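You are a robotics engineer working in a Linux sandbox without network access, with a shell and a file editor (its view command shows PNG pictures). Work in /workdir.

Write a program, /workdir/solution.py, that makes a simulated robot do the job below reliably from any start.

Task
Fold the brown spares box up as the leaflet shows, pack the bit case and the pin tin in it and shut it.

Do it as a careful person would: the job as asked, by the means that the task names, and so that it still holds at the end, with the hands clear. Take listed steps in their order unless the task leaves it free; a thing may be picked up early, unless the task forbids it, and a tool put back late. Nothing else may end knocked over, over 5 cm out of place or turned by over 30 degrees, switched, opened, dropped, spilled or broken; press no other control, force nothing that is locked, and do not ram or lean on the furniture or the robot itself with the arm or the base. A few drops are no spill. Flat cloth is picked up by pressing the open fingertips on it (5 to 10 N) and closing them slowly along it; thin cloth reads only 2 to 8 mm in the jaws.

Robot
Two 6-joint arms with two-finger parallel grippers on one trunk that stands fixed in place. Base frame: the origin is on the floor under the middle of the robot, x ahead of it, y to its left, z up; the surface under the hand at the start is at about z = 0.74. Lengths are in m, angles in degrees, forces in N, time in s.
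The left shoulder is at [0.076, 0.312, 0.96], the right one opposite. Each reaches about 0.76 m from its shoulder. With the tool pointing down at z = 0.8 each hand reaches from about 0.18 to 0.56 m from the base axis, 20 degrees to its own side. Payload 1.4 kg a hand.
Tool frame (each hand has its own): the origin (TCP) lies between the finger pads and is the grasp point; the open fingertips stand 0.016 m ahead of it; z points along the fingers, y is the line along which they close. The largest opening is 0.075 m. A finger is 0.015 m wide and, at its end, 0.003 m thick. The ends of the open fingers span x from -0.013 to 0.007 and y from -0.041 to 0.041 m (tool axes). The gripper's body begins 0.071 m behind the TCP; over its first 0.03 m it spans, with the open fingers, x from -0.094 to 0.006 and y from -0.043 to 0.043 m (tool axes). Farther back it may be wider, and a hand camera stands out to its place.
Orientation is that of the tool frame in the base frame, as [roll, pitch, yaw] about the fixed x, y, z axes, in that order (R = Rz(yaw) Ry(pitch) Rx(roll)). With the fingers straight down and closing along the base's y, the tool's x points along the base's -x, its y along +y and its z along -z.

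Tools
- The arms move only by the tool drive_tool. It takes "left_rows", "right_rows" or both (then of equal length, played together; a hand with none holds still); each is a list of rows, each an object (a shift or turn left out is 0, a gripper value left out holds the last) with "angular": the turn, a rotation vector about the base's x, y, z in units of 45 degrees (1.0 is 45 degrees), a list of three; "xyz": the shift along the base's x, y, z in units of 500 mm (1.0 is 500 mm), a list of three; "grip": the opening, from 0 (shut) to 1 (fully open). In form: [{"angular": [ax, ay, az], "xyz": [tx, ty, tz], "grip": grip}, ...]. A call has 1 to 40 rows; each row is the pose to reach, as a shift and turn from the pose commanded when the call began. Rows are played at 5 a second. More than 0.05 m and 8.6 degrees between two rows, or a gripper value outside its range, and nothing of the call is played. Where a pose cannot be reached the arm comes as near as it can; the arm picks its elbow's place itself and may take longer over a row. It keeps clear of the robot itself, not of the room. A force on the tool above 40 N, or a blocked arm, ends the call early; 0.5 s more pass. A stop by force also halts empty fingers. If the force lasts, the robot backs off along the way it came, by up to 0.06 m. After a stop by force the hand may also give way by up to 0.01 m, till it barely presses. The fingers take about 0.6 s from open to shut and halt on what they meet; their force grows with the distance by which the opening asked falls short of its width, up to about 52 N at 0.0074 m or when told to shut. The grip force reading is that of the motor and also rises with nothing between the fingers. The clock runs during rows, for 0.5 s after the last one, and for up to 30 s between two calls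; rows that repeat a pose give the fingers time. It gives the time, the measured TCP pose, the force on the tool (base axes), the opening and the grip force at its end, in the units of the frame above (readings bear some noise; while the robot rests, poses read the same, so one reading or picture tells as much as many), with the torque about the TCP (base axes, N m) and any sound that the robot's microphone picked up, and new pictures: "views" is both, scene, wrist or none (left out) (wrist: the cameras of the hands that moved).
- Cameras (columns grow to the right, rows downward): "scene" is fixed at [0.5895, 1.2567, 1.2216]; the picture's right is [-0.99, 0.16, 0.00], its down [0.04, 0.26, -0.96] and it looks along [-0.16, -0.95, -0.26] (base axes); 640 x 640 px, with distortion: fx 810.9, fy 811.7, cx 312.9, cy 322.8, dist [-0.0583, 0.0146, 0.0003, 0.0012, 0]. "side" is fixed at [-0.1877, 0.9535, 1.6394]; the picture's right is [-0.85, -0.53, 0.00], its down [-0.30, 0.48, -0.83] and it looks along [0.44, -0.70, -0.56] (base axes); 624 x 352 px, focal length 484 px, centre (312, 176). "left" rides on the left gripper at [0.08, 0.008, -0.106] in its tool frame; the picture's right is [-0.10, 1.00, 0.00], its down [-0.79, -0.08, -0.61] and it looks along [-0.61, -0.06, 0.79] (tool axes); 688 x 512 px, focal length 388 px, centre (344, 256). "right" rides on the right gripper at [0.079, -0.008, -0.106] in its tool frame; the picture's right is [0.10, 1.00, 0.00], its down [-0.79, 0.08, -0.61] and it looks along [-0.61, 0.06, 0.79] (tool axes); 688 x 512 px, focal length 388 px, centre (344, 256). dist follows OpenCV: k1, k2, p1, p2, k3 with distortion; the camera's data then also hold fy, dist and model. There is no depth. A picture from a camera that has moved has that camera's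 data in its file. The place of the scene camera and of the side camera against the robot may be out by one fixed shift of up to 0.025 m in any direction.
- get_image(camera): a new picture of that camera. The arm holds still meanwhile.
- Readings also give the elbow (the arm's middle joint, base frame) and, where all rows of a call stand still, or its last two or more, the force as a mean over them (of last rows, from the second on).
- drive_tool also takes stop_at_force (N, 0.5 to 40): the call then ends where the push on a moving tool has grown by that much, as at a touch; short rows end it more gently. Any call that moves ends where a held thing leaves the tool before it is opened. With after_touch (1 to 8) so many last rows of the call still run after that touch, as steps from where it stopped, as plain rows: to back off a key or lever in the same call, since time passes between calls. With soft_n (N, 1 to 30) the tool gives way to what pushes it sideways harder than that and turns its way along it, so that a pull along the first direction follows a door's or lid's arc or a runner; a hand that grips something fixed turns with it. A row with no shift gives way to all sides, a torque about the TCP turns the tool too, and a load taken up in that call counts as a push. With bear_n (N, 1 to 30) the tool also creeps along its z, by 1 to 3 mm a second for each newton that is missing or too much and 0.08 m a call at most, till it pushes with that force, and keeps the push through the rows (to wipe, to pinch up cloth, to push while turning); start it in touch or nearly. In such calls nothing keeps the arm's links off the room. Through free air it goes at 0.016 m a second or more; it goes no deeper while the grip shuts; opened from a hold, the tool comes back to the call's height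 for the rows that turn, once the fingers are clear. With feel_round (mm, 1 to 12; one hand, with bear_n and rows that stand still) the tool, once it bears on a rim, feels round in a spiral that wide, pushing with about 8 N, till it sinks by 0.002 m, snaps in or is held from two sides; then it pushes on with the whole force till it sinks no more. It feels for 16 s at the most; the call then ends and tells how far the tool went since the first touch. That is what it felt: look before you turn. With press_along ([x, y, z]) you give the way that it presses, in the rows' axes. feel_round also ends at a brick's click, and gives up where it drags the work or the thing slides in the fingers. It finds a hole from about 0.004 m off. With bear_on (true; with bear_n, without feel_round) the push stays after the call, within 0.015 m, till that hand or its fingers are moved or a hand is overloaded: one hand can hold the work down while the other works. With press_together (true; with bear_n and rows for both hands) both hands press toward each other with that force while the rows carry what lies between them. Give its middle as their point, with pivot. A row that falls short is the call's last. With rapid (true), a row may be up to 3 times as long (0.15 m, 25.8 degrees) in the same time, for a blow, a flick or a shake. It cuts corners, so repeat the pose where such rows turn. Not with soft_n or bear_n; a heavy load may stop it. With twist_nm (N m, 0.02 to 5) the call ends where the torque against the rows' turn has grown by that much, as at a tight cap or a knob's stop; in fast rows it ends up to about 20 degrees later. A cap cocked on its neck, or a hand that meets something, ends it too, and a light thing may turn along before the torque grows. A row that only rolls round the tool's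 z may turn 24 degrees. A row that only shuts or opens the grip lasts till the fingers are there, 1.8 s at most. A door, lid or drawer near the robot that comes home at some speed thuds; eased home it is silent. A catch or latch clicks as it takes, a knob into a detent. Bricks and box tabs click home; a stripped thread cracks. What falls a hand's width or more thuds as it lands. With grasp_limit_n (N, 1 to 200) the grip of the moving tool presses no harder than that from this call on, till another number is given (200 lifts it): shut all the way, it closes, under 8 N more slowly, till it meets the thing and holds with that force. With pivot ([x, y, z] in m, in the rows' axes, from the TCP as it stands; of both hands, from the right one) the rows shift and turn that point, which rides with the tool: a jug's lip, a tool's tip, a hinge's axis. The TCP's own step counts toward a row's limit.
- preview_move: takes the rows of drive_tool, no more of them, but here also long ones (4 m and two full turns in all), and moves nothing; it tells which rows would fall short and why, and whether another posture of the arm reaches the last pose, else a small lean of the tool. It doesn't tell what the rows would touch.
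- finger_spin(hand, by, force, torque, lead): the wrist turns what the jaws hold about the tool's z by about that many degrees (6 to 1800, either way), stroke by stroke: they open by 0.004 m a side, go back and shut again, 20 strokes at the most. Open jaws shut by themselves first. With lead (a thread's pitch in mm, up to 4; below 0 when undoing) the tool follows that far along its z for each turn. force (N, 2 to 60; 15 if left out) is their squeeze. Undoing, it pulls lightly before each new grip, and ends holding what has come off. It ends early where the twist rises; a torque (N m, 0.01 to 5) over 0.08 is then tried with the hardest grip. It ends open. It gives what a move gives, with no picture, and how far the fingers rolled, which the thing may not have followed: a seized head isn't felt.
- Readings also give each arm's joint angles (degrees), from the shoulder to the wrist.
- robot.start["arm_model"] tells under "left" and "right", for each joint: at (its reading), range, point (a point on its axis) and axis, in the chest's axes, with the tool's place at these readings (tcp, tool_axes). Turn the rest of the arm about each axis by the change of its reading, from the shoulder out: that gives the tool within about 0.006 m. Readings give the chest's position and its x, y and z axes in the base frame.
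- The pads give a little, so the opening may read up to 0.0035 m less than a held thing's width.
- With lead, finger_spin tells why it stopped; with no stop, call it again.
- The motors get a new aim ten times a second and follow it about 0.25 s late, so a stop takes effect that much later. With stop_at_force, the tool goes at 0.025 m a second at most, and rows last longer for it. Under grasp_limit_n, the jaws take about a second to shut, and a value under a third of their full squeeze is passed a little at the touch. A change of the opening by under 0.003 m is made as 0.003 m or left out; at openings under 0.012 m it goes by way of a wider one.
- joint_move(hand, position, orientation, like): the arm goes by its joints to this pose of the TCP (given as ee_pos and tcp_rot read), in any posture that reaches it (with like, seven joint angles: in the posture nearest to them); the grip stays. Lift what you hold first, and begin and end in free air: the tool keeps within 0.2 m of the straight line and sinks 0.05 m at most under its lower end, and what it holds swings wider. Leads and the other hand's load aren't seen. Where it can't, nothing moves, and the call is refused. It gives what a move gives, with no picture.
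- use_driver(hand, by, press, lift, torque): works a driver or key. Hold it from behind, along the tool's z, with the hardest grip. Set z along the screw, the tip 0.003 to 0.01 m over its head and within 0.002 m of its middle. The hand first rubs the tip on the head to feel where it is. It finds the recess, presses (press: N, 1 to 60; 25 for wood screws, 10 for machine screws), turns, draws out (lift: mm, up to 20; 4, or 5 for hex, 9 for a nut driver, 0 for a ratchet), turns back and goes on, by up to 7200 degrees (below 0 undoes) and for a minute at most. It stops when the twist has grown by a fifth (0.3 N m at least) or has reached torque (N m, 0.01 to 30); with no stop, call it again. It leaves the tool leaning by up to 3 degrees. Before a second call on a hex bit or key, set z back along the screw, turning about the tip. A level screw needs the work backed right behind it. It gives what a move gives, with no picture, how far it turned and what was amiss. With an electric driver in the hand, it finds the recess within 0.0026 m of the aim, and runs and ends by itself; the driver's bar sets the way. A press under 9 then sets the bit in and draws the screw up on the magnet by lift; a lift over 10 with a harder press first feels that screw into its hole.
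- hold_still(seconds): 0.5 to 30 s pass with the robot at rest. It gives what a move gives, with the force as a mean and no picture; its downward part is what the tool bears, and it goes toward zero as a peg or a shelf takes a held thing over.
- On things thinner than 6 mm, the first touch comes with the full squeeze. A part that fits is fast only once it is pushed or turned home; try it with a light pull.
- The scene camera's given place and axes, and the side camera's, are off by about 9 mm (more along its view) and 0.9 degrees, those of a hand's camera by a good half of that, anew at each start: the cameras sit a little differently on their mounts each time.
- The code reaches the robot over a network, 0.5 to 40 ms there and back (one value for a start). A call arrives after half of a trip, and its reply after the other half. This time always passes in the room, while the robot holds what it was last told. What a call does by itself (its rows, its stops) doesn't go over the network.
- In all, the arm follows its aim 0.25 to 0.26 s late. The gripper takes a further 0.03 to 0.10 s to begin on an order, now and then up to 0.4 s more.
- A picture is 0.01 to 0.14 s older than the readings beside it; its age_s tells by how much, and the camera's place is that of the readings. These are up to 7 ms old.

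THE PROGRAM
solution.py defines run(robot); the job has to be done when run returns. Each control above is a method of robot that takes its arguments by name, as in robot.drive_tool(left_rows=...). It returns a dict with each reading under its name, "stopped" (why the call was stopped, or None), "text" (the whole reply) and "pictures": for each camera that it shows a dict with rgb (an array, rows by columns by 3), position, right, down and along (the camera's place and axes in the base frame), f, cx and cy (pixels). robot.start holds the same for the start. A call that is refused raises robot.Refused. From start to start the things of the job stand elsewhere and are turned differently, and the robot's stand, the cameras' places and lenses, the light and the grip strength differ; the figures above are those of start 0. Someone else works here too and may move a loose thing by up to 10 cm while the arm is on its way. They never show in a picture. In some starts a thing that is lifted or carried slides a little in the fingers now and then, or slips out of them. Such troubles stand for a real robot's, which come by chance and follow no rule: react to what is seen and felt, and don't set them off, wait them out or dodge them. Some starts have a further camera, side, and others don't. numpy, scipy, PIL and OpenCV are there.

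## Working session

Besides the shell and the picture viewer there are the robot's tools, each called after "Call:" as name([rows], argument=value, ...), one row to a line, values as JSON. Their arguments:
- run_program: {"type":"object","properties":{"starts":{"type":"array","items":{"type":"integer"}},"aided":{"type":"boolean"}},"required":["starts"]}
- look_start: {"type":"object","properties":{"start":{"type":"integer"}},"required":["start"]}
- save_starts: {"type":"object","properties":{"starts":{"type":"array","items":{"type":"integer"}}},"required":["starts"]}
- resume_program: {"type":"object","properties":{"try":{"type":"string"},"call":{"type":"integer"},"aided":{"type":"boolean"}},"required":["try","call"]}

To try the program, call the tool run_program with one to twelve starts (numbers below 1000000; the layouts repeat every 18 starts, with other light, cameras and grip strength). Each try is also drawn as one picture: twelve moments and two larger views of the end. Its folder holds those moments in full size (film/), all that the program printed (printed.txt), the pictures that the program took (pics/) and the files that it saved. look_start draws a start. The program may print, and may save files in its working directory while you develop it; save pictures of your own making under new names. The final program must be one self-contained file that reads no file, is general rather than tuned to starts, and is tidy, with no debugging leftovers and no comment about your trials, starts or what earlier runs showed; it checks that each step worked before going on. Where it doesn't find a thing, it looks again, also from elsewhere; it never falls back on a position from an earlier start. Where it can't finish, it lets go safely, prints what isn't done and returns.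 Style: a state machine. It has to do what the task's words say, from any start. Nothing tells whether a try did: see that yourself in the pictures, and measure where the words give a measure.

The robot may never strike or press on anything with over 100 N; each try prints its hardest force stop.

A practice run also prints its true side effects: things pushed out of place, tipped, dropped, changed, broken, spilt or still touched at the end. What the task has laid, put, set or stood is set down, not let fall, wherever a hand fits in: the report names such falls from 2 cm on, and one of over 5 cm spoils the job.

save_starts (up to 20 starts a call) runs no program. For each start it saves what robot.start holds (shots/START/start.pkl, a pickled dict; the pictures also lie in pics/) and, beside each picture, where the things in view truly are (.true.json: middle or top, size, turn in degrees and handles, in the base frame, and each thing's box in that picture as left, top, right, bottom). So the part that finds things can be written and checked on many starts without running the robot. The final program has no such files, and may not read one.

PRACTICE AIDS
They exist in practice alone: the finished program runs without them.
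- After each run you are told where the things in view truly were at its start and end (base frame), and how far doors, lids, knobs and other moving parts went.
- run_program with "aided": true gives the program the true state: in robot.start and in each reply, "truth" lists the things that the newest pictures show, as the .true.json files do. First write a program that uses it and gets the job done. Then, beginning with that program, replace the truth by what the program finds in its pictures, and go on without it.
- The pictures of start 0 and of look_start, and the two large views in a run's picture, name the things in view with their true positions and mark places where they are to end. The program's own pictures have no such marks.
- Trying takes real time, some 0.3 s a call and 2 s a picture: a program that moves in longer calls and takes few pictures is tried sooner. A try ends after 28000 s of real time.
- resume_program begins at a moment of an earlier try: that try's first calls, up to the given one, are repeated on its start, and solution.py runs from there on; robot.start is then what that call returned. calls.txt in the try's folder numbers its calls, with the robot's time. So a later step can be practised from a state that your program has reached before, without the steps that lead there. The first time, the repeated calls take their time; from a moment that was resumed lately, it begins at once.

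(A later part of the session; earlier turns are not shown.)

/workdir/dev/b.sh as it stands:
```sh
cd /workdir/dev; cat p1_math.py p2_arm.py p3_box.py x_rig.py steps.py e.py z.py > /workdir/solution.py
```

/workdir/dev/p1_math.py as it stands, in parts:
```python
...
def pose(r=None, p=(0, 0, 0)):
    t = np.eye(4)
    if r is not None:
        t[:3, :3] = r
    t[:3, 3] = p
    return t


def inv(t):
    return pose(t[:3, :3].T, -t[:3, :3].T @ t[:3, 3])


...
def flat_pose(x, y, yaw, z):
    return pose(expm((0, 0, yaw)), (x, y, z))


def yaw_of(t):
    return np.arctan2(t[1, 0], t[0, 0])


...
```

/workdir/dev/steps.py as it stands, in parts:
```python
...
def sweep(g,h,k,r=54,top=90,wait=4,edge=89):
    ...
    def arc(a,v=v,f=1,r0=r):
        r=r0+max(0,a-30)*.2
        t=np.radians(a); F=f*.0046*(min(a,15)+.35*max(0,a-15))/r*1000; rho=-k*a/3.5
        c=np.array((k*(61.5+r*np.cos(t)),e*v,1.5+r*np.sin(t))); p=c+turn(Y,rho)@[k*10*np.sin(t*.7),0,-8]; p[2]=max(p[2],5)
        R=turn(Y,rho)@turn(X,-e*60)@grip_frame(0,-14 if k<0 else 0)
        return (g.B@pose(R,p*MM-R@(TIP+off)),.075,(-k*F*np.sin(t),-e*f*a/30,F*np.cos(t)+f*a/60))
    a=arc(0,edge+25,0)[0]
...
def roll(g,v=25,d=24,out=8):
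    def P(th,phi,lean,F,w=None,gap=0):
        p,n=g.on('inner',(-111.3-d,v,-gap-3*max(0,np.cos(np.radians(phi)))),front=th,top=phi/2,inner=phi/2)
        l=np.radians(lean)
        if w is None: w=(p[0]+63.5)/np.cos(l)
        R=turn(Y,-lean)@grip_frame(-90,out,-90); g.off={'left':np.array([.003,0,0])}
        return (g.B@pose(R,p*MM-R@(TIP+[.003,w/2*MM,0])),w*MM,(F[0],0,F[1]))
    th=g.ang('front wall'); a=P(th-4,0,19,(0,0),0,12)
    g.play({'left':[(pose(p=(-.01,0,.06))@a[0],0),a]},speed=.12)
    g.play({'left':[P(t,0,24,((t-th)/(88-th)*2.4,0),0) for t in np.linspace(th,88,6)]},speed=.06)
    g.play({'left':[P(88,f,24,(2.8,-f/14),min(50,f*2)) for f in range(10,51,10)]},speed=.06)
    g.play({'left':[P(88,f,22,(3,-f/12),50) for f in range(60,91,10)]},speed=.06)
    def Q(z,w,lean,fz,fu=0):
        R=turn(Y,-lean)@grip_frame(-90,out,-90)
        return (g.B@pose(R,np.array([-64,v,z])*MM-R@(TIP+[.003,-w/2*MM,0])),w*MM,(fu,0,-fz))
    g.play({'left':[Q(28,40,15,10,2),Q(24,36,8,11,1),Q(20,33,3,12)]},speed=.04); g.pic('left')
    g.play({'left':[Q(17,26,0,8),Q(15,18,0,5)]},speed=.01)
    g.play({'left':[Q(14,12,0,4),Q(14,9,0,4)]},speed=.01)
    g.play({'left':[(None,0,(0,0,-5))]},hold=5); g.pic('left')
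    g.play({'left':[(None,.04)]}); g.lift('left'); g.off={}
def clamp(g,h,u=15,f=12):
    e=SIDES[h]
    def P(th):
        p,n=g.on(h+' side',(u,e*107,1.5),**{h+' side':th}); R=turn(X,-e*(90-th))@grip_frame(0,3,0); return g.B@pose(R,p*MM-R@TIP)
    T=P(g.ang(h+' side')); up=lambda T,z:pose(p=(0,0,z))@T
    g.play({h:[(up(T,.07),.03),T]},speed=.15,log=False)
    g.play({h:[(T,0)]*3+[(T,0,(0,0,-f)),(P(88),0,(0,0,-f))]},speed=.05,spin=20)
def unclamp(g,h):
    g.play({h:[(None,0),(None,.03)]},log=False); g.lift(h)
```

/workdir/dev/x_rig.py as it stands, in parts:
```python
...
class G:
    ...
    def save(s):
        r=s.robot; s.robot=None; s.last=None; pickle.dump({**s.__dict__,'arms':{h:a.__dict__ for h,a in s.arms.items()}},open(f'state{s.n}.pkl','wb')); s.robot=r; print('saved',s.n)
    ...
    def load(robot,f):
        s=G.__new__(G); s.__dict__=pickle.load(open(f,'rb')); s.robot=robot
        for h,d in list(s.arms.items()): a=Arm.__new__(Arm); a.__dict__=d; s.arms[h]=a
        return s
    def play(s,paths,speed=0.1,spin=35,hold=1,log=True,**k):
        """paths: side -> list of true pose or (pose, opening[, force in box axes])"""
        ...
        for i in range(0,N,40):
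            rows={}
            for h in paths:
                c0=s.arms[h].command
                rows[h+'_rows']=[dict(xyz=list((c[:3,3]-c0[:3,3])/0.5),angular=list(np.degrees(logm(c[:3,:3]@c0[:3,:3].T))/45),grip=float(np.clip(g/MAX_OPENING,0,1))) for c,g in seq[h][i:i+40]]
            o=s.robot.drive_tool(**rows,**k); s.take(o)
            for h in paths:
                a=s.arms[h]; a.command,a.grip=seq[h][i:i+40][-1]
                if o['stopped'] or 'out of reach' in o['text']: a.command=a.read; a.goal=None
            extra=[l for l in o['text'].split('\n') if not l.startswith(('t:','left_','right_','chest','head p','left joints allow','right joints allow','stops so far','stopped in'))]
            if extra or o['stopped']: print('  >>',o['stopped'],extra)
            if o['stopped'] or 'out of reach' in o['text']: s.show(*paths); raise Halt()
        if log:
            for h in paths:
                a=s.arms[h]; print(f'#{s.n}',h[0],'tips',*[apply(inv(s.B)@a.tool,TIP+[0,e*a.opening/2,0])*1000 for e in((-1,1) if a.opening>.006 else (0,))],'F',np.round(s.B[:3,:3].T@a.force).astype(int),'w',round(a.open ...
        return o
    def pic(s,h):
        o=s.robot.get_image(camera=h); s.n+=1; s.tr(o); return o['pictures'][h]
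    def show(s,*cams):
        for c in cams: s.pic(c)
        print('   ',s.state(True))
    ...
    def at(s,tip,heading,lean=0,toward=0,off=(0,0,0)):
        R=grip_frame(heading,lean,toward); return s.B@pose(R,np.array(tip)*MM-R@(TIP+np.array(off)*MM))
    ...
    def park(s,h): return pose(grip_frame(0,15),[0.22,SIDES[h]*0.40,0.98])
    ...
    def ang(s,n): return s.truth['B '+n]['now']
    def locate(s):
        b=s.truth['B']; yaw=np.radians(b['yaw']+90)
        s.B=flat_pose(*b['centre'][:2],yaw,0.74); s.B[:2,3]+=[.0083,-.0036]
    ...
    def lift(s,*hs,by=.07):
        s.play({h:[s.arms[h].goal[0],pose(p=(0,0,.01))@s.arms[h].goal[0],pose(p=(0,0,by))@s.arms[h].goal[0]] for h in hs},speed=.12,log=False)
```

Call:
resume_program(try="026_start1", call=121, aided=true)

```text
start 1: the program ran to its end; ended at 355 s after 28 calls; force stops 0; side effects: spares front is still touched; spares inner is still touched; spares right side is still touched; picture: runs/043_start1/film.png
truly, at the start (base frame, m): brown spares box middle [0.407, -0.049, 0.741], turned -94.0 degrees; bit case middle [0.448, -0.266, 0.749], turned -175.0 degrees; brown spares box inside top [0.409, -0.049, 0.743], turned -94.0 degrees; pin tin middle [0.47, 0.129, 0.749], turned 23.0 degrees; brown spares box right front ear middle [0.315, -0.157, 0.741], turned to -0.0 degrees (shut 90.0, open 0.0); brown spares box right side middle [0.4, -0.162, 0.741], turned to 0.0 degrees (shut 90.0, open 0.0); brown spares box right back ear middle [0.482, -0.167, 0.741], turned to 0.0 degrees (shut 90.0, open 0.0); brown spares box front wall middle [0.324, -0.044, 0.741], turned to -0.0 degrees (shut 90.0, open 0.0); brown spares box wall top middle [0.299, -0.042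, 0.741], turned to -0.0 degrees (shut 90.0, open 0.0); brown spares box inner wall middle [0.275, -0.041, 0.741], turned to 0.0 degrees (shut 90.0, open 0.0); brown spares box back wall middle [0.49, -0.055, 0.741], turned to -0.0 degrees (shut 90.0, open 0.0); brown spares box right lid wing middle [0.564, -0.162, 0.741], turned to 0.0 degrees (shut 90.0, open 0.0); brown spares box left front ear middle [0.329, 0.069, 0.741], turned to -0.0 degrees (shut 90.0, open 0.0); brown spares box lid middle [0.568, -0.06, 0.741], turned to -0.0 degrees (shut 90.0, open 0.0); brown spares box left side middle [0.414, 0.064, 0.741], turned to 0.0 degrees (shut 90.0, open 0.0); box leaflet middle [0.533, -0.546, 0.873], turned -94.0 degrees
truly, at the end (base frame, m): brown spares box middle [0.375, 0.046, 0.742], turned -92.0 degrees; bit case middle [0.448, -0.266, 0.749], turned -175.0 degrees; brown spares box inside top [0.376, 0.046, 0.744], turned -92.0 degrees; pin tin middle [0.29, 0.331, 0.749], turned 0.0 degrees; brown spares box right side middle [0.372, -0.047, 0.764], turned to 88.1 degrees (shut 90.0, open 0.0); brown spares box front wall middle [0.313, 0.048, 0.764], turned to 89.9 degrees (shut 90.0, open 0.0); brown spares box inner wall middle [0.32, 0.047, 0.766], turned to 109.9 degrees (shut 90.0, open 0.0); brown spares box wall top middle [0.316, 0.047, 0.786], turned to 69.6 degrees (shut 90.0, open 0.0); brown spares box left front ear middle [0.319, 0.113, 0.765], turned to 89.9 degrees (shut 90.0, open 0.0); brown spares box right back ear middle [0.434, -0.024, 0.764], turned to 82.2 degrees (shut 90.0, open 0.0); brown spares box right front ear middle [0.314, -0.017, 0.764], turned to 89.6 degrees (shut 90.0, open 0.0); brown spares box left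 side middle [0.378, 0.138, 0.764], turned to 88.1 degrees (shut 90.0, open 0.0); brown spares box back wall middle [0.458, 0.043, 0.742], turned to -0.1 degrees (shut 90.0, open 0.0); brown spares box right lid wing middle [0.535, -0.062, 0.742], turned to 0.6 degrees (shut 90.0, open 0.0); brown spares box lid middle [0.536, 0.04, 0.742], turned to 0.0 degrees (shut 90.0, open 0.0); brown spares box left lid wing middle [0.542, 0.143, 0.743], turned to 0.0 degrees (shut 90.0, open 0.0)
truly, parts that move: brown spares box right front ear turns from 90 (shut) to 0 (open) degrees: -0 at the start, -0 to 111.3 on the way, 89.6 at the end; brown spares box right side turns from 90 (shut) to 0 (open) degrees: 0 at the start, 0 to 89.1 on the way, 88.1 at the end; brown spares box right back ear turns from 90 (shut) to 0 (open) degrees: 0 at the start, 0 to 82.2 on the way, 82.2 at the end; brown spares box front wall turns from 90 (shut) to 0 (open) degrees: -0 at the start, -0 to 91.5 on the way, 89.9 at the end; brown spares box wall top turns from 90 (shut) to 0 (open) degrees: -0 at the start, -0.2 to 82.6 on the way, 69.6 at the end; brown spares box inner wall turns from 90 (shut) to 0 (open) degrees: 0 at the start, 0 to 109.9 on the way, 109.9 at the end; brown spares box back wall turns from 90 (shut) to 0 (open) degrees: -0 at the start, -0.4 to 1 on the way, -0.1 at the end; brown spares box right lid wing turns from 90 (shut) to 0 (open) degrees: 0 at the start, 0 to 0.6 on the way, 0.6 at the end
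#124 r tips [  2.4 -96.5  36.7] F [0 0 0] w 2.1 gf 54 rs=59 box [ 1.  2. 21.] 1 t5
#124 l tips [-114.7   76.5   70.3] [-114.5  114.     5.5] F [-1 -1  0] w 74.9 gf 0  box [ 1.  2. 21.] 1 t5
#125 l tips [-115.9   39.1   69.3] [-116.    76.5    4.5] F [0 1 0] w 74.9 gf 0  box [ 1.  2. 20.] 1 t5
#127 r tips [ -0.4 -94.3  21.5] F [0 0 0] w 2.1 gf 54 rs=81 box [ 0. -1. 11.] 0 t2
#128 r tips [  -1.7 -109.3   72.1] [ -1.6 -79.8  78.1] F [0 0 0] w 30.1 gf 0 rs=78 box [ 0. -1.  9.] 0 t2
#132 l tips [-84.4  41.9 101.6] [-102.8   81.2   40.6] F [-3  2 -5] w 74.9 gf 0 fw=53 rfe=89 box [ 1. -1.  7.] 0 t4
#133 l tips [-52.1  42.8 111.4] [-79.1  82.8  54.1] F [-4  4 -4] w 74.9 gf 0 fw=83 lfe=88 ls=82 box [ 4. -2.  5.] -2 t3
#135 l tips [-86.3 102.9 105.9] [-103.4  140.6   43.4] F [0 0 1] w 74.9 gf 0 fw=45 lfe=84 ls=78 box [ 4. -2.  0.] -2 t0
saved 138
#140 r tips [ 13.8 -93.3  15.7] F [-1 -2 12] w 2.1 gf 54 fw=44 rs=88 box [ 0. -1.  0.] 1 t0
#141 l tips [-130.    23.3   36.9] F [0 0 0] w 0.0 gf 42 
#142 l tips [-65.6  20.9  76.1] F [-2  2  0] w 0.0 gf 42 fw=86 iw=2 lfe=88 ls=77 rs=89 wt=3 box [0. 0. 3.] -0 t1
#143 l tips [-90.7  24.7  50.7] [-45.2  24.8  71.4] F [-4  1  5] w 50.0 gf 0 fw=91 iw=12 lfe=94 rfe=103 rs=88 wt=18 box [2. 1. 0.] -2 t0
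#144 l tips [-76.3  24.1  34.1] [-30.3  24.3  53.7] F [-2  0  6] w 50.0 gf 1 fw=92 iw=21 lfe=100 ls=82 rfe=111 wt=55 box [2. 1. 0.] -2 t0
#145 l tips [-67.3  27.1   6.5] [-34.1  27.1   7.8] F [1 0 2] w 33.3 gf 1 fw=88 iw=72 lfe=89 ls=88 rfe=89 wt=83 box [2. 1. 0.] -2 t0
#147 l tips [-63.3  24.5   5.3] [-44.8  24.4   5.3] F [ 2  0 -1] w 18.5 gf 4 iw=88 lfe=90 rfe=90 rs=89 wt=80 box [1. 1. 2.] -1 t1
  >> stopped in row 4 (left hand): the held thing left the tool; the commanded pose is now the measured one []
    fw=90 iw=110 lbe=85 lfe=90 ls=88 rbe=82 rfe=90 rs=88 wt=70 box [2. 1. 1.] -1 t0
HALT
```

```bash
cd /workdir; python3 - <<'EOF'
import json,glob,numpy as np
for s in range(18):
    T={}
    for f in glob.glob(f'shots/{s}/pics/*.true.json'):
        for t in json.load(open(f))['things']: T[t['name']]=t
    b=T.get('brown spares box'); e=T.get('box leaflet'); o=f"{s:2d} box {b['centre'][:2]} {b['yaw']+90:.0f}"
    a=np.radians(b['yaw']+90); o+=' far %.3f'%max(b['centre'][0]+u*np.cos(a)-v*np.sin(a) for u,v in[(.253,.07),(.253,-.07),(.198,.122),(.198,-.122)])
    if e:
        a=np.radians(e['yaw']); c=np.array(e['centre'][:2]); R=np.array([[np.cos(a),-np.sin(a)],[np.sin(a),np.cos(a)]])
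        C=sorted([c+R@[i*.21,j*.0965] for i in(1,-1) for j in(1,-1)],key=lambda p:-p[1])
        o+=' easel %s yaw %.0f corners %s %s'%(e['centre'][:2],e['yaw'],np.round(C[0],2),np.round(C[1],2))
    for n in('bit case','pin tin'):
        t=T.get(n); o+=f" {n[:3]} {t['centre'][:2] if t else None}"
    print(o)
EOF
```

```text
 0 box [0.333, 0.03] -31 far 0.586 easel [0.584, -0.551] yaw -92 corners [ 0.49 -0.34] [ 0.69 -0.34] bit [0.669, -0.234] pin [0.52, 0.149]
 1 box [0.407, -0.049] -4 far 0.664 easel [0.533, -0.546] yaw -94 corners [ 0.45 -0.33] [ 0.64 -0.34] bit [0.448, -0.266] pin [0.47, 0.129]
 2 box [0.296, -0.055] 19 far 0.558 bit [0.367, -0.245] pin [0.408, 0.18]
 3 box [0.297, 0.082] -4 far 0.554 bit [0.298, -0.153] pin [0.485, 0.367]
 4 box [0.465, -0.073] 5 far 0.723 easel [0.626, -0.512] yaw -91 corners [ 0.53 -0.3 ] [ 0.73 -0.3 ] bit [0.621, -0.22] pin [0.529, 0.251]
 5 box [0.348, -0.004] 24 far 0.608 easel [0.539, -0.505] yaw -90 corners [ 0.64 -0.3 ] [ 0.44 -0.3 ] bit [0.534, -0.186] pin [0.512, 0.21]
 6 box [0.332, -0.014] 3 far 0.588 bit [0.641, -0.097] pin [0.457, 0.258]
 7 box [0.336, 0.039] -4 far 0.593 bit [0.237, -0.151] pin [0.475, 0.345]
 8 box [0.364, -0.104] 17 far 0.626 bit [0.421, -0.27] pin [0.326, 0.193]
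 9 box [0.481, -0.033] 14 far 0.743 bit [0.406, -0.235] pin [0.521, 0.17]
10 box [0.317, -0.077] 25 far 0.576 bit [0.457, -0.245] pin [0.342, 0.172]
11 box [0.457, 0.059] 253 far 0.516 easel [0.626, -0.468] yaw -93 corners [ 0.54 -0.25] [ 0.73 -0.26] bit [0.609, -0.18] pin [0.635, 0.152]
12 box [0.295, 0.058] -6 far 0.554 easel [0.427, -0.424] yaw -83 corners [ 0.5 -0.2] [ 0.31 -0.23] bit [0.466, -0.145] pin [0.35, 0.321]
13 box [0.371, 0.125] 20 far 0.633 bit [0.317, -0.242] pin [0.371, 0.335]
14 box [0.382, 0.069] -6 far 0.641 easel [0.461, -0.44] yaw -85 corners [ 0.54 -0.22] [ 0.35 -0.24] bit [0.466, -0.169] pin [0.502, 0.244]
15 box [0.307, 0.058] -17 far 0.569 easel [0.431, -0.417] yaw -104 corners [ 0.39 -0.19] [ 0.58 -0.24] bit [0.552, -0.122] pin [0.388, 0.241]
16 box [0.354, -0.075] 23 far 0.614 bit [0.644, -0.127] pin [0.542, 0.185]
17 box [0.468, 0.057] 28 far 0.724 easel [0.624, -0.506] yaw -92 corners [ 0.53 -0.29] [ 0.73 -0.3 ] bit [0.561, -0.224] pin [0.419, 0.22]
```

```bash
cd /workdir; python3 - <<'EOF'
s=open('dev/x_rig.py').read()
s=s.replace("            if o['stopped'] or 'out of reach' in o['text']: s.show","            if 'held thing' in (o['stopped'] or ''): break\n            if o['stopped'] or 'out of reach' in o['text']: s.show")
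s=s.replace("if o['stopped'] or 'out of reach' in o['text']: a.command=a.read; a.goal=None","if o['stopped'] or 'out of reach' in o['text']: a.command=a.read; a.goal=None; a.grip=a.opening; a.lead=a.lead*0")
open('dev/x_rig.py','w').write(s)
s=open('dev/steps.py').read()
a=s.index("    g.play({'left':[Q(28,40"); b=s.index("def clamp")
s=s[:a]+'''    g.play({'left':[Q(28,40,15,8,2),Q(24,36,8,6,1),Q(20,33,3,4)]},speed=.04)
    g.play({'left':[Q(17,26,0,2),Q(15,18,0,1),Q(15,8,0,1)]},speed=.01)
    g.play({'left':[(Q(15,8,0,0)[0],0,(0,0,-15))]},hold=5); g.pic('left')
    g.play({'left':[(None,0),(None,.03)]}); g.lift('left',by=.05); g.off={}
    T=g.at((-58,v,47),-90,5,-90)
    g.play({'left':[(pose(p=(0,0,.015))@T,0),T,(T,0,(0,0,-22))]},speed=.05,hold=5); g.lift('left'); g.pic('left')
'''+s[b:]
s=s.replace("F*np.cos(t)+f*a/60","F*np.cos(t)")
s+='''def slide(g,h,goal):
    T=g.arms[h].goal[0]; g.play({h:[T,goal@inv(g.B)@T]},speed=.06,spin=15,hold=2)
'''
open('dev/steps.py','w').write(s)
EOF
cat > dev/e.py <<'EOF'
def run(robot):
    g=G.load(robot,'/workdir/runs/026_start1/state121.pkl'); g.pic('right'); g.locate()
    sweep(g,'left',-1); g.lift('right'); g.pic('left'); g.locate()
    if g.ang('front wall')<35: return
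    clamp(g,'right'); g.locate()
    roll(g); g.locate(); g.play({'left':[g.park('left')]},speed=.2,log=False)
    slide(g,'right',flat_pose(.305,.07,np.radians(-8),.74)); unclamp(g,'right'); g.show('scene','right'); g.locate(); print(g.B[:2,3]*1000,np.degrees(yaw_of(g.B))); g.save()
EOF
sh dev/b.sh
```

```text
(no output)
```

Call:
resume_program(try="026_start1", call=121, aided=true)

```text
start 1: the program ran to its end; ended at 361 s after 31 calls; force stops 0; side effects: spares right side is still touched; picture: runs/044_start1/film.png
truly, at the start (base frame, m): brown spares box middle [0.407, -0.049, 0.741], turned -94.0 degrees; bit case middle [0.448, -0.266, 0.749], turned -175.0 degrees; brown spares box inside top [0.409, -0.049, 0.743], turned -94.0 degrees; pin tin middle [0.47, 0.129, 0.749], turned 23.0 degrees; brown spares box right front ear middle [0.315, -0.157, 0.741], turned to -0.0 degrees (shut 90.0, open 0.0); brown spares box right side middle [0.4, -0.162, 0.741], turned to 0.0 degrees (shut 90.0, open 0.0); brown spares box right back ear middle [0.482, -0.167, 0.741], turned to 0.0 degrees (shut 90.0, open 0.0); brown spares box front wall middle [0.324, -0.044, 0.741], turned to -0.0 degrees (shut 90.0, open 0.0); brown spares box wall top middle [0.299, -0.042, 0.741], turned to -0.0 degrees (shut 90.0, open 0.0); brown spares box inner wall middle [0.275, -0.041, 0.741], turned to 0.0 degrees (shut 90.0, open 0.0); brown spares box back wall middle [0.49, -0.055, 0.741], turned to -0.0 degrees (shut 90.0, open 0.0); brown spares box right lid wing middle [0.564, -0.162, 0.741], turned to 0.0 degrees (shut 90.0, open 0.0); brown spares box left front ear middle [0.329, 0.069, 0.741], turned to -0.0 degrees (shut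 90.0, open 0.0); brown spares box lid middle [0.568, -0.06, 0.741], turned to -0.0 degrees (shut 90.0, open 0.0); brown spares box left side middle [0.414, 0.064, 0.741], turned to 0.0 degrees (shut 90.0, open 0.0); box leaflet middle [0.533, -0.546, 0.873], turned -94.0 degrees
truly, at the end (base frame, m): brown spares box middle [0.373, 0.047, 0.742], turned -93.0 degrees; bit case middle [0.448, -0.266, 0.749], turned -175.0 degrees; brown spares box inside top [0.375, 0.047, 0.743], turned -93.0 degrees; pin tin middle [0.29, 0.331, 0.749], turned 0.0 degrees; brown spares box right side middle [0.368, -0.045, 0.764], turned to 88.0 degrees (shut 90.0, open 0.0); brown spares box inner wall middle [0.306, 0.051, 0.791], turned to 59.0 degrees (shut 90.0, open 0.0); brown spares box wall top middle [0.286, 0.052, 0.78], turned to 45.7 degrees (shut 90.0, open 0.0); brown spares box right back ear middle [0.431, -0.024, 0.764], turned to 82.2 degrees (shut 90.0, open 0.0); brown spares box front wall middle [0.298, 0.051, 0.759], turned to 51.5 degrees (shut 90.0, open 0.0); brown spares box left front ear middle [0.317, 0.12, 0.769], turned to 84.4 degrees (shut 90.0, open 0.0); brown spares box right front ear middle [0.311, -0.015, 0.765], turned to 89.4 degrees (shut 90.0, open 0.0); brown spares box left side middle [0.379, 0.143, 0.763], turned to 77.8 degrees (shut 90.0, open 0.0); brown spares box back wall middle [0.456, 0.042, 0.742], turned to 0.4 degrees (shut 90.0, open 0.0); brown spares box left back ear middle [0.438, 0.116, 0.768], turned to 84.6 degrees (shut 90.0, open 0.0); brown spares box right lid wing middle [0.531, -0.065, 0.742], turned to 0.9 degrees (shut 90.0, open 0.0); brown spares box lid middle [0.534, 0.038, 0.742], turned to 0.0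 degrees (shut 90.0, open 0.0)
truly, parts that move: brown spares box right front ear turns from 90 (shut) to 0 (open) degrees: -0 at the start, -0 to 111.7 on the way, 89.4 at the end; brown spares box right side turns from 90 (shut) to 0 (open) degrees: 0 at the start, 0 to 89.7 on the way, 88 at the end; brown spares box right back ear turns from 90 (shut) to 0 (open) degrees: 0 at the start, 0 to 82.2 on the way, 82.2 at the end; brown spares box front wall turns from 90 (shut) to 0 (open) degrees: -0 at the start, -0 to 91.6 on the way, 51.5 at the end; brown spares box wall top turns from 90 (shut) to 0 (open) degrees: -0 at the start, -0.2 to 87.1 on the way, 45.7 at the end; brown spares box inner wall turns from 90 (shut) to 0 (open) degrees: 0 at the start, 0 to 109.6 on the way, 59 at the end; brown spares box back wall turns from 90 (shut) to 0 (open) degrees: -0 at the start, -0.3 to 1.9 on the way, 0.4 at the end; brown spares box right lid wing turns from 90 (shut) to 0 (open) degrees: 0 at the start, 0 to 0.9 on the way, 0.9 at the end
#124 r tips [  2.  -97.1  35.8] F [ 1  1 -1] w 2.1 gf 54 rs=60 box [-1.  2. 21.] 1 t5
#124 l tips [-114.6   76.9   69.5] [-114.5  114.2    4.5] F [-1 -1  1] w 74.9 gf 0  box [-1.  2. 21.] 1 t5
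#125 l tips [-116.3   39.    69.5] [-116.4   76.4    4.6] F [-1  0  0] w 74.9 gf 0  box [-1.  2. 21.] 1 t5
#127 r tips [ -1.3 -94.6  21.9] F [-1 -1  0] w 2.1 gf 54 rs=80 box [-2. -1. 10.] 0 t2
#128 r tips [  -1.8 -110.1   72.1] [ -1.8 -80.6  78.1] F [ 0  0 -1] w 30.1 gf 0 rs=78 box [-2. -2.  9.] 0 t2
#132 l tips [-89.   42.2  96.5] [-107.1   82.3   35.9] F [-3  3 -5] w 74.9 gf 0 fw=30 rfe=89 box [ 1. -1. 11.] -1 t6
#133 l tips [-52.3  44.3 105.8] [-77.8  84.9  48.3] F [-4  3 -5] w 74.9 gf 0 fw=81 lfe=88 ls=80 box [ 5. -1.  4.] -3 t2
#135 l tips [-86.4 103.1 105.5] [-103.7  140.6   43. ] F [0 0 0] w 74.9 gf 0 fw=44 lfe=84 ls=78 box [ 5. -1.  0.] -3 t0
#140 r tips [ 13.6 -94.   15. ] F [-4 -1 11] w 2.1 gf 54 rs=88
#141 l tips [-129.6   23.1   36.6] F [0 0 1] w 0.0 gf 42 
#142 l tips [-65.1  21.2  76.3] F [-3  1 -1] w 0.0 gf 41 fw=86 iw=2 lfe=88 ls=77 rs=90 wt=3 box [0. 0. 3.] -0 t2
#143 l tips [-90.3  25.1  50.1] [-44.7  25.2  70.6] F [-4  1  4] w 50.0 gf 0 fw=91 iw=12 lfe=94 rfe=106 rs=88 wt=18 box [3. 1. 0.] -1 t0
#144 l tips [-77.   24.4  35. ] [-30.9  24.6  54.5] F [-2  0  7] w 50.0 gf 0 fw=92 iw=21 lfe=100 ls=81 rfe=112 wt=53 box [3. 1. 0.] -1 t0
#145 l tips [-59.8  23.9  21.8] [-27.   24.   24.1] F [0 1 4] w 32.9 gf 0 fw=91 iw=52 lfe=94 ls=88 rfe=93 wt=81 box [3. 1. 0.] -1 t0
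  >> stopped in row 6 (left hand): the held thing left the tool; the commanded pose is now the measured one ['left hand out of reach, approached as far as the arm can: row 5 (row 5: the arm would meet the other arm; short by 0.004 m and 1.0 degrees)']
#146 l tips [-59.7  24.1  22. ] [-39.1  24.   22.5] F [-1 -1 -1] w 20.6 gf 5 fw=89 iw=67 lfe=90 ls=89 rfe=90 rs=89 wt=87 box [3. 2. 1.] -1 t0
#147 l tips [-60.2  24.6  20.9] [-51.4  24.5  21.1] F [ 1  1 20] w 8.8 gf 54 fw=90 iw=110 ls=88 rs=88 wt=70 box [4. 2. 1.] -1 t0
#149 l tips [-69.8  20.6  19.6] [-39.7  20.4  20.3] F [1 1 3] w 30.1 gf 1 fw=88 iw=87 lfe=89 rfe=89 wt=68 box [3. 1. 1.] -0 t0
  >> None ['left hand out of reach, approached as far as the arm can: row 2 (row 2: the arm would meet the other arm; short by 0.004 m and 2.0 degrees)']
    fw=52 iw=59 lbe=85 lfe=84 ls=78 rbe=82 rfe=89 rs=88 wt=46
HALT
```

```bash
cd /workdir; ls; ls dev; wc -l dev/*.py; cat dev/b.sh
```

```text
dev
pics
runs
shots
solution.py
start0
__pycache__
b.sh
calfit.py
collect.py
e.py
flat.py
kin.py
lib0.py
mont.py
off.py
p1_math.py
p2_arm.py
p3_box.py
steps.py
top.py
x_rig.py
z.py
   44 dev/calfit.py
   34 dev/collect.py
    7 dev/e.py
   53 dev/flat.py
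   39 dev/kin.py
   28 dev/lib0.py
   14 dev/mont.py
    5 dev/off.py
   99 dev/p1_math.py
  100 dev/p2_arm.py
   47 dev/p3_box.py
  107 dev/steps.py
   31 dev/top.py
  124 dev/x_rig.py
    5 dev/z.py
  737 total
cd /workdir/dev; cat p1_math.py p2_arm.py p3_box.py x_rig.py steps.py e.py z.py > /workdir/solution.py
```

```bash
cd /workdir; cat dev/p1_math.py dev/p2_arm.py dev/p3_box.py
```

```text
import cv2
import numpy as np
from scipy.ndimage import map_coordinates
from scipy.optimize import least_squares
from scipy.spatial.transform import Rotation

MM = 1e-3
SIDES = {"left": 1, "right": -1}


# ---------------------------------------------------------------- geometry

def unit(v):
    v = np.asarray(v, float)
    return v / np.linalg.norm(v)


def expm(v):
    """Rotation matrix of a rotation vector."""
    x, y, z = v
    t = (x * x + y * y + z * z) ** 0.5
    if t < 1e-12:
        return np.eye(3)
    k = np.array([[0, -z, y], [z, 0, -x], [-y, x, 0]]) / t
    return np.eye(3) + np.sin(t) * k + (1 - np.cos(t)) * k @ k


def logm(r):
    return Rotation.from_matrix(r).as_rotvec()


def turn(axis, degrees):
    return expm(unit(axis) * np.radians(degrees))


def pose(r=None, p=(0, 0, 0)):
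    t = np.eye(4)
    if r is not None:
        t[:3, :3] = r
    t[:3, 3] = p
    return t


def inv(t):
    return pose(t[:3, :3].T, -t[:3, :3].T @ t[:3, 3])


def apply(t, points):
    return np.asarray(points, float) @ t[:3, :3].T + t[:3, 3]


def twist(x):
    return pose(expm(x[3:6]), x[:3])


def about(point, axis, degrees):
    """The motion that turns space about a line."""
    r = turn(axis, degrees)
    return pose(r, point - r @ point)


def blend(a, b, s):
    r = expm(s * logm(b[:3, :3] @ a[:3, :3].T)) @ a[:3, :3]
    return pose(r, a[:3, 3] + s * (b[:3, 3] - a[:3, 3]))


def gap(a, b):
    """Distance (m) and angle (degrees) between two poses."""
    return (np.linalg.norm(a[:3, 3] - b[:3, 3]),
            np.degrees(np.linalg.norm(logm(a[:3, :3] @ b[:3, :3].T))))


def squared(m):
    u, _, v = np.linalg.svd(m)
    return u @ v


def flat_pose(x, y, yaw, z):
    return pose(expm((0, 0, yaw)), (x, y, z))


def yaw_of(t):
    return np.arctan2(t[1, 0], t[0, 0])


def wrap(degrees):
    return (degrees + 180) % 360 - 180


X, Y, Z = np.eye(3)
DOWN = np.diag([-1.0, 1.0, -1.0])


def grip_frame(heading, lean=0.0, toward=0.0):
    """Tool orientation: fingers down, the camera looking along `heading`,
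    then leant so that the tips point `lean` degrees to the bearing `toward`."""
    axis = np.cross(turn(Z, toward) @ X, Z)
    return turn(axis, lean) @ turn(Z, heading) @ DOWN


# ---------------------------------------------------------------- arms

JOINTS = [0, 1, 3, 4, 5, 6]
MAX_OPENING = 0.075
JOINT_STIFFNESS = np.array([80.0, 80.0, 80.0, 10.0, 10.0, 10.0])


class Arm:
    """One arm: its kinematics, its calibration and the pose last commanded.
    `read` poses are those of the motors, `true` poses are calibrated."""

    def __init__(self, start, side):
        self.side, self.sign = side, SIDES[side]
        model, chest = start["arm_model"][side], np.array(start["chest position"])
        self.q0 = np.radians(np.array(model["at"])[JOINTS])
        self.limits = np.radians(np.array(model["range"])[JOINTS])
        self.points = np.array(model["point"])[JOINTS] + chest
        self.axes = np.array([unit(a) for a in np.array(model["axis"])[JOINTS]])
        self.tool0 = pose(squared(np.array(model["tool_axes"]).T), model["tcp"] + chest)
        self.offsets = np.zeros(6)
        self.mount_error = np.zeros(6)
        self.take(start)
        self.mount = inv(self.read) @ camera_pose(start["pictures"][side])
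        self.command = self.read
        self.grip = self.opening

    def take(self, reply):
        key = self.side + "_"
        rot = Rotation.from_euler("xyz", reply[key + "tcp_rot"], degrees=True)
        self.read = pose(rot.as_matrix(), reply[key + "ee_pos"])
        self.q = np.radians(np.array(reply[key + "joint angles"])[JOINTS])
        self.force = np.array(reply[key + "force"])
        self.opening = reply[key + "grip_width"]

    def chain(self, q):
        """Tool pose, joint axes and joint points for joint angles q."""
        r, p, axes, points = np.eye(3), np.zeros(3), [], []
        for axis, point, angle in zip(self.axes, self.points, q - self.q0):
            axes.append(r @ axis)
            points.append(r @ point + p)
            step = expm(axis * angle)
            p = p + r @ (point - step @ point)
            r = r @ step
        return pose(r, p) @ self.tool0, np.array(axes), np.array(points)

    def fk(self, q):
        return self.chain(q)[0]

    def ik(self, target, q=None):
        """Joint angles and their margin to the limits (degrees; < 0: out of reach)."""
        if q is None:
            away = target[:2, 3] - self.points[0, :2]
            q = [-self.sign * np.arctan2(away[1], away[0]), 0.6, 1.0, 1.0, 1.57, 0.0]
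        q, weight = np.array(q, float), np.array([1, 1, 1, 0.2, 0.2, 0.2])
        for _ in range(25):
            t, axes, points = self.chain(q)
            error = np.r_[target[:3, 3] - t[:3, 3], logm(target[:3, :3] @ t[:3, :3].T)]
            if np.abs(error).max() < 2e-5:
                q[5] = np.radians(wrap(np.degrees(q[5])))
                return q, np.degrees(min((q - self.limits[:, 0]).min(), (self.limits[:, 1] - q).min()))
            jac = np.vstack([np.cross(axes, t[:3, 3] - points).T, axes.T]) * weight[:, None]
            step = np.linalg.solve(jac.T @ jac + 1e-6 * np.eye(6), jac.T @ (error * weight))
            q += step * min(1, 0.5 / np.abs(step).max())
        return q, -90.0

    def to_true(self, read):
        return self.fk(self.ik(read, self.q)[0] + self.offsets)

    def to_read(self, true, q=None):
        """The pose to command, the joint angles and their margin, for a true pose."""
        q = self.ik(true, q)[0]
        read = self.fk(q - self.offsets)
        slack = np.minimum(q - self.offsets - self.limits[:, 0], self.limits[:, 1] - q + self.offsets)
        return read, q, np.degrees(slack.min()) if gap(self.fk(q), true)[0] < MM else -90.0

    def loaded(self, q, force, point):
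        """The pose to command so that the tool, at joint angles q, pushes with
        `force` at its `point`."""
        t, axes, points = self.chain(q)
        torque = (np.cross(apply(t, point) - points, force) * axes).sum(1)
        return self.fk(q - self.offsets + torque / JOINT_STIFFNESS)

    @property
    def tool(self):
        return self.to_true(self.read)

    @property
    def aim(self):
        return self.to_true(self.command)

    @property
    def eye(self):
        return self.mount @ twist(self.mount_error)


def camera_pose(picture):
    axes = np.array([picture["right"], picture["down"], picture["along"]]).T
    return pose(squared(axes), picture["position"])



# ---------------------------------------------------------------- the box
# Box frame: u toward the lid, v to the left, z up from the table; mm on the flat blank.

CARD = 3.0


def mirrored(half):
    return half + [(u, -v) for u, v in half[::-1]]


def blank():
    """Panel name -> (parent, point on the crease, axis of the crease, outline)."""
    panels = {
        "base": (None, None, None, mirrored([(-61.5, 91.5), (61.5, 91.5)])),
        "front": ("base", (-61.5, 0), Y, mirrored([(-104.6, 93.2), (-61.5, 93.2)])),
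        "top": ("front", (-104.6, 0), Y, mirrored([(-111.3, 89.0), (-104.6, 89.4)])),
        "inner": ("top", (-111.3, 0), Y, mirrored([(-152.4, 33), (-155.4, 35), (-155.4, 66), (-152.4, 68),
                                                   (-152.4, 86.3), (-111.3, 89.0)])),
        "back": ("base", (61.5, 0), -Y, mirrored([(61.5, 91.8), (104.5, 91.8)])),
        "lid": ("back", (104.5, 0), -Y, mirrored([(104.5, 87.3), (218, 87.6)])),
        "flap": ("lid", (218, 0), -Y, mirrored([(218, 82.5), (253.1, 70.6)])),
    }
    for side, e in SIDES.items():
        for name, parent, point, axis, outline in (
                (" side", "base", (0, 91.5), e * X, [(-58.2, 91.5), (-58.2, 135), (58.2, 135), (58.2, 91.5)]),
                (" front ear", side + " side", (-58.2, 0), Y,
                 [(-58.2, 95.1), (-114, 95.1), (-114, 123), (-93.8, 133.1), (-58.2, 133.1)]),
                (" back ear", side + " side", (58.2, 0), -Y,
                 [(58.2, 133), (89, 133), (108.9, 122.9), (108.9, 95), (58.2, 95)]),
                (" wing", "lid", (0, 87), e * X, [(110.6, 87), (112.6, 94.4), (118, 102.2), (129.4, 111.6),
                                                  (149.2, 122.3), (197.8, 122.3), (211.3, 87)])):
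            panels[side + name] = (parent, (point[0], e * point[1]), axis, [(u, e * v) for u, v in outline][::e])
    return panels


PANELS = blank()
CREASES = [name for name in PANELS if name != "base"]


def panel_pose(name, angles):
    """The motion (m) that takes a panel from the flat blank to where the creases put it."""
    parent, point, axis, _ = PANELS[name]
    if parent is None:
        return np.eye(4)
    return panel_pose(parent, angles) @ about(np.r_[point, CARD / 2] * MM, axis, angles.get(name, 0))
```

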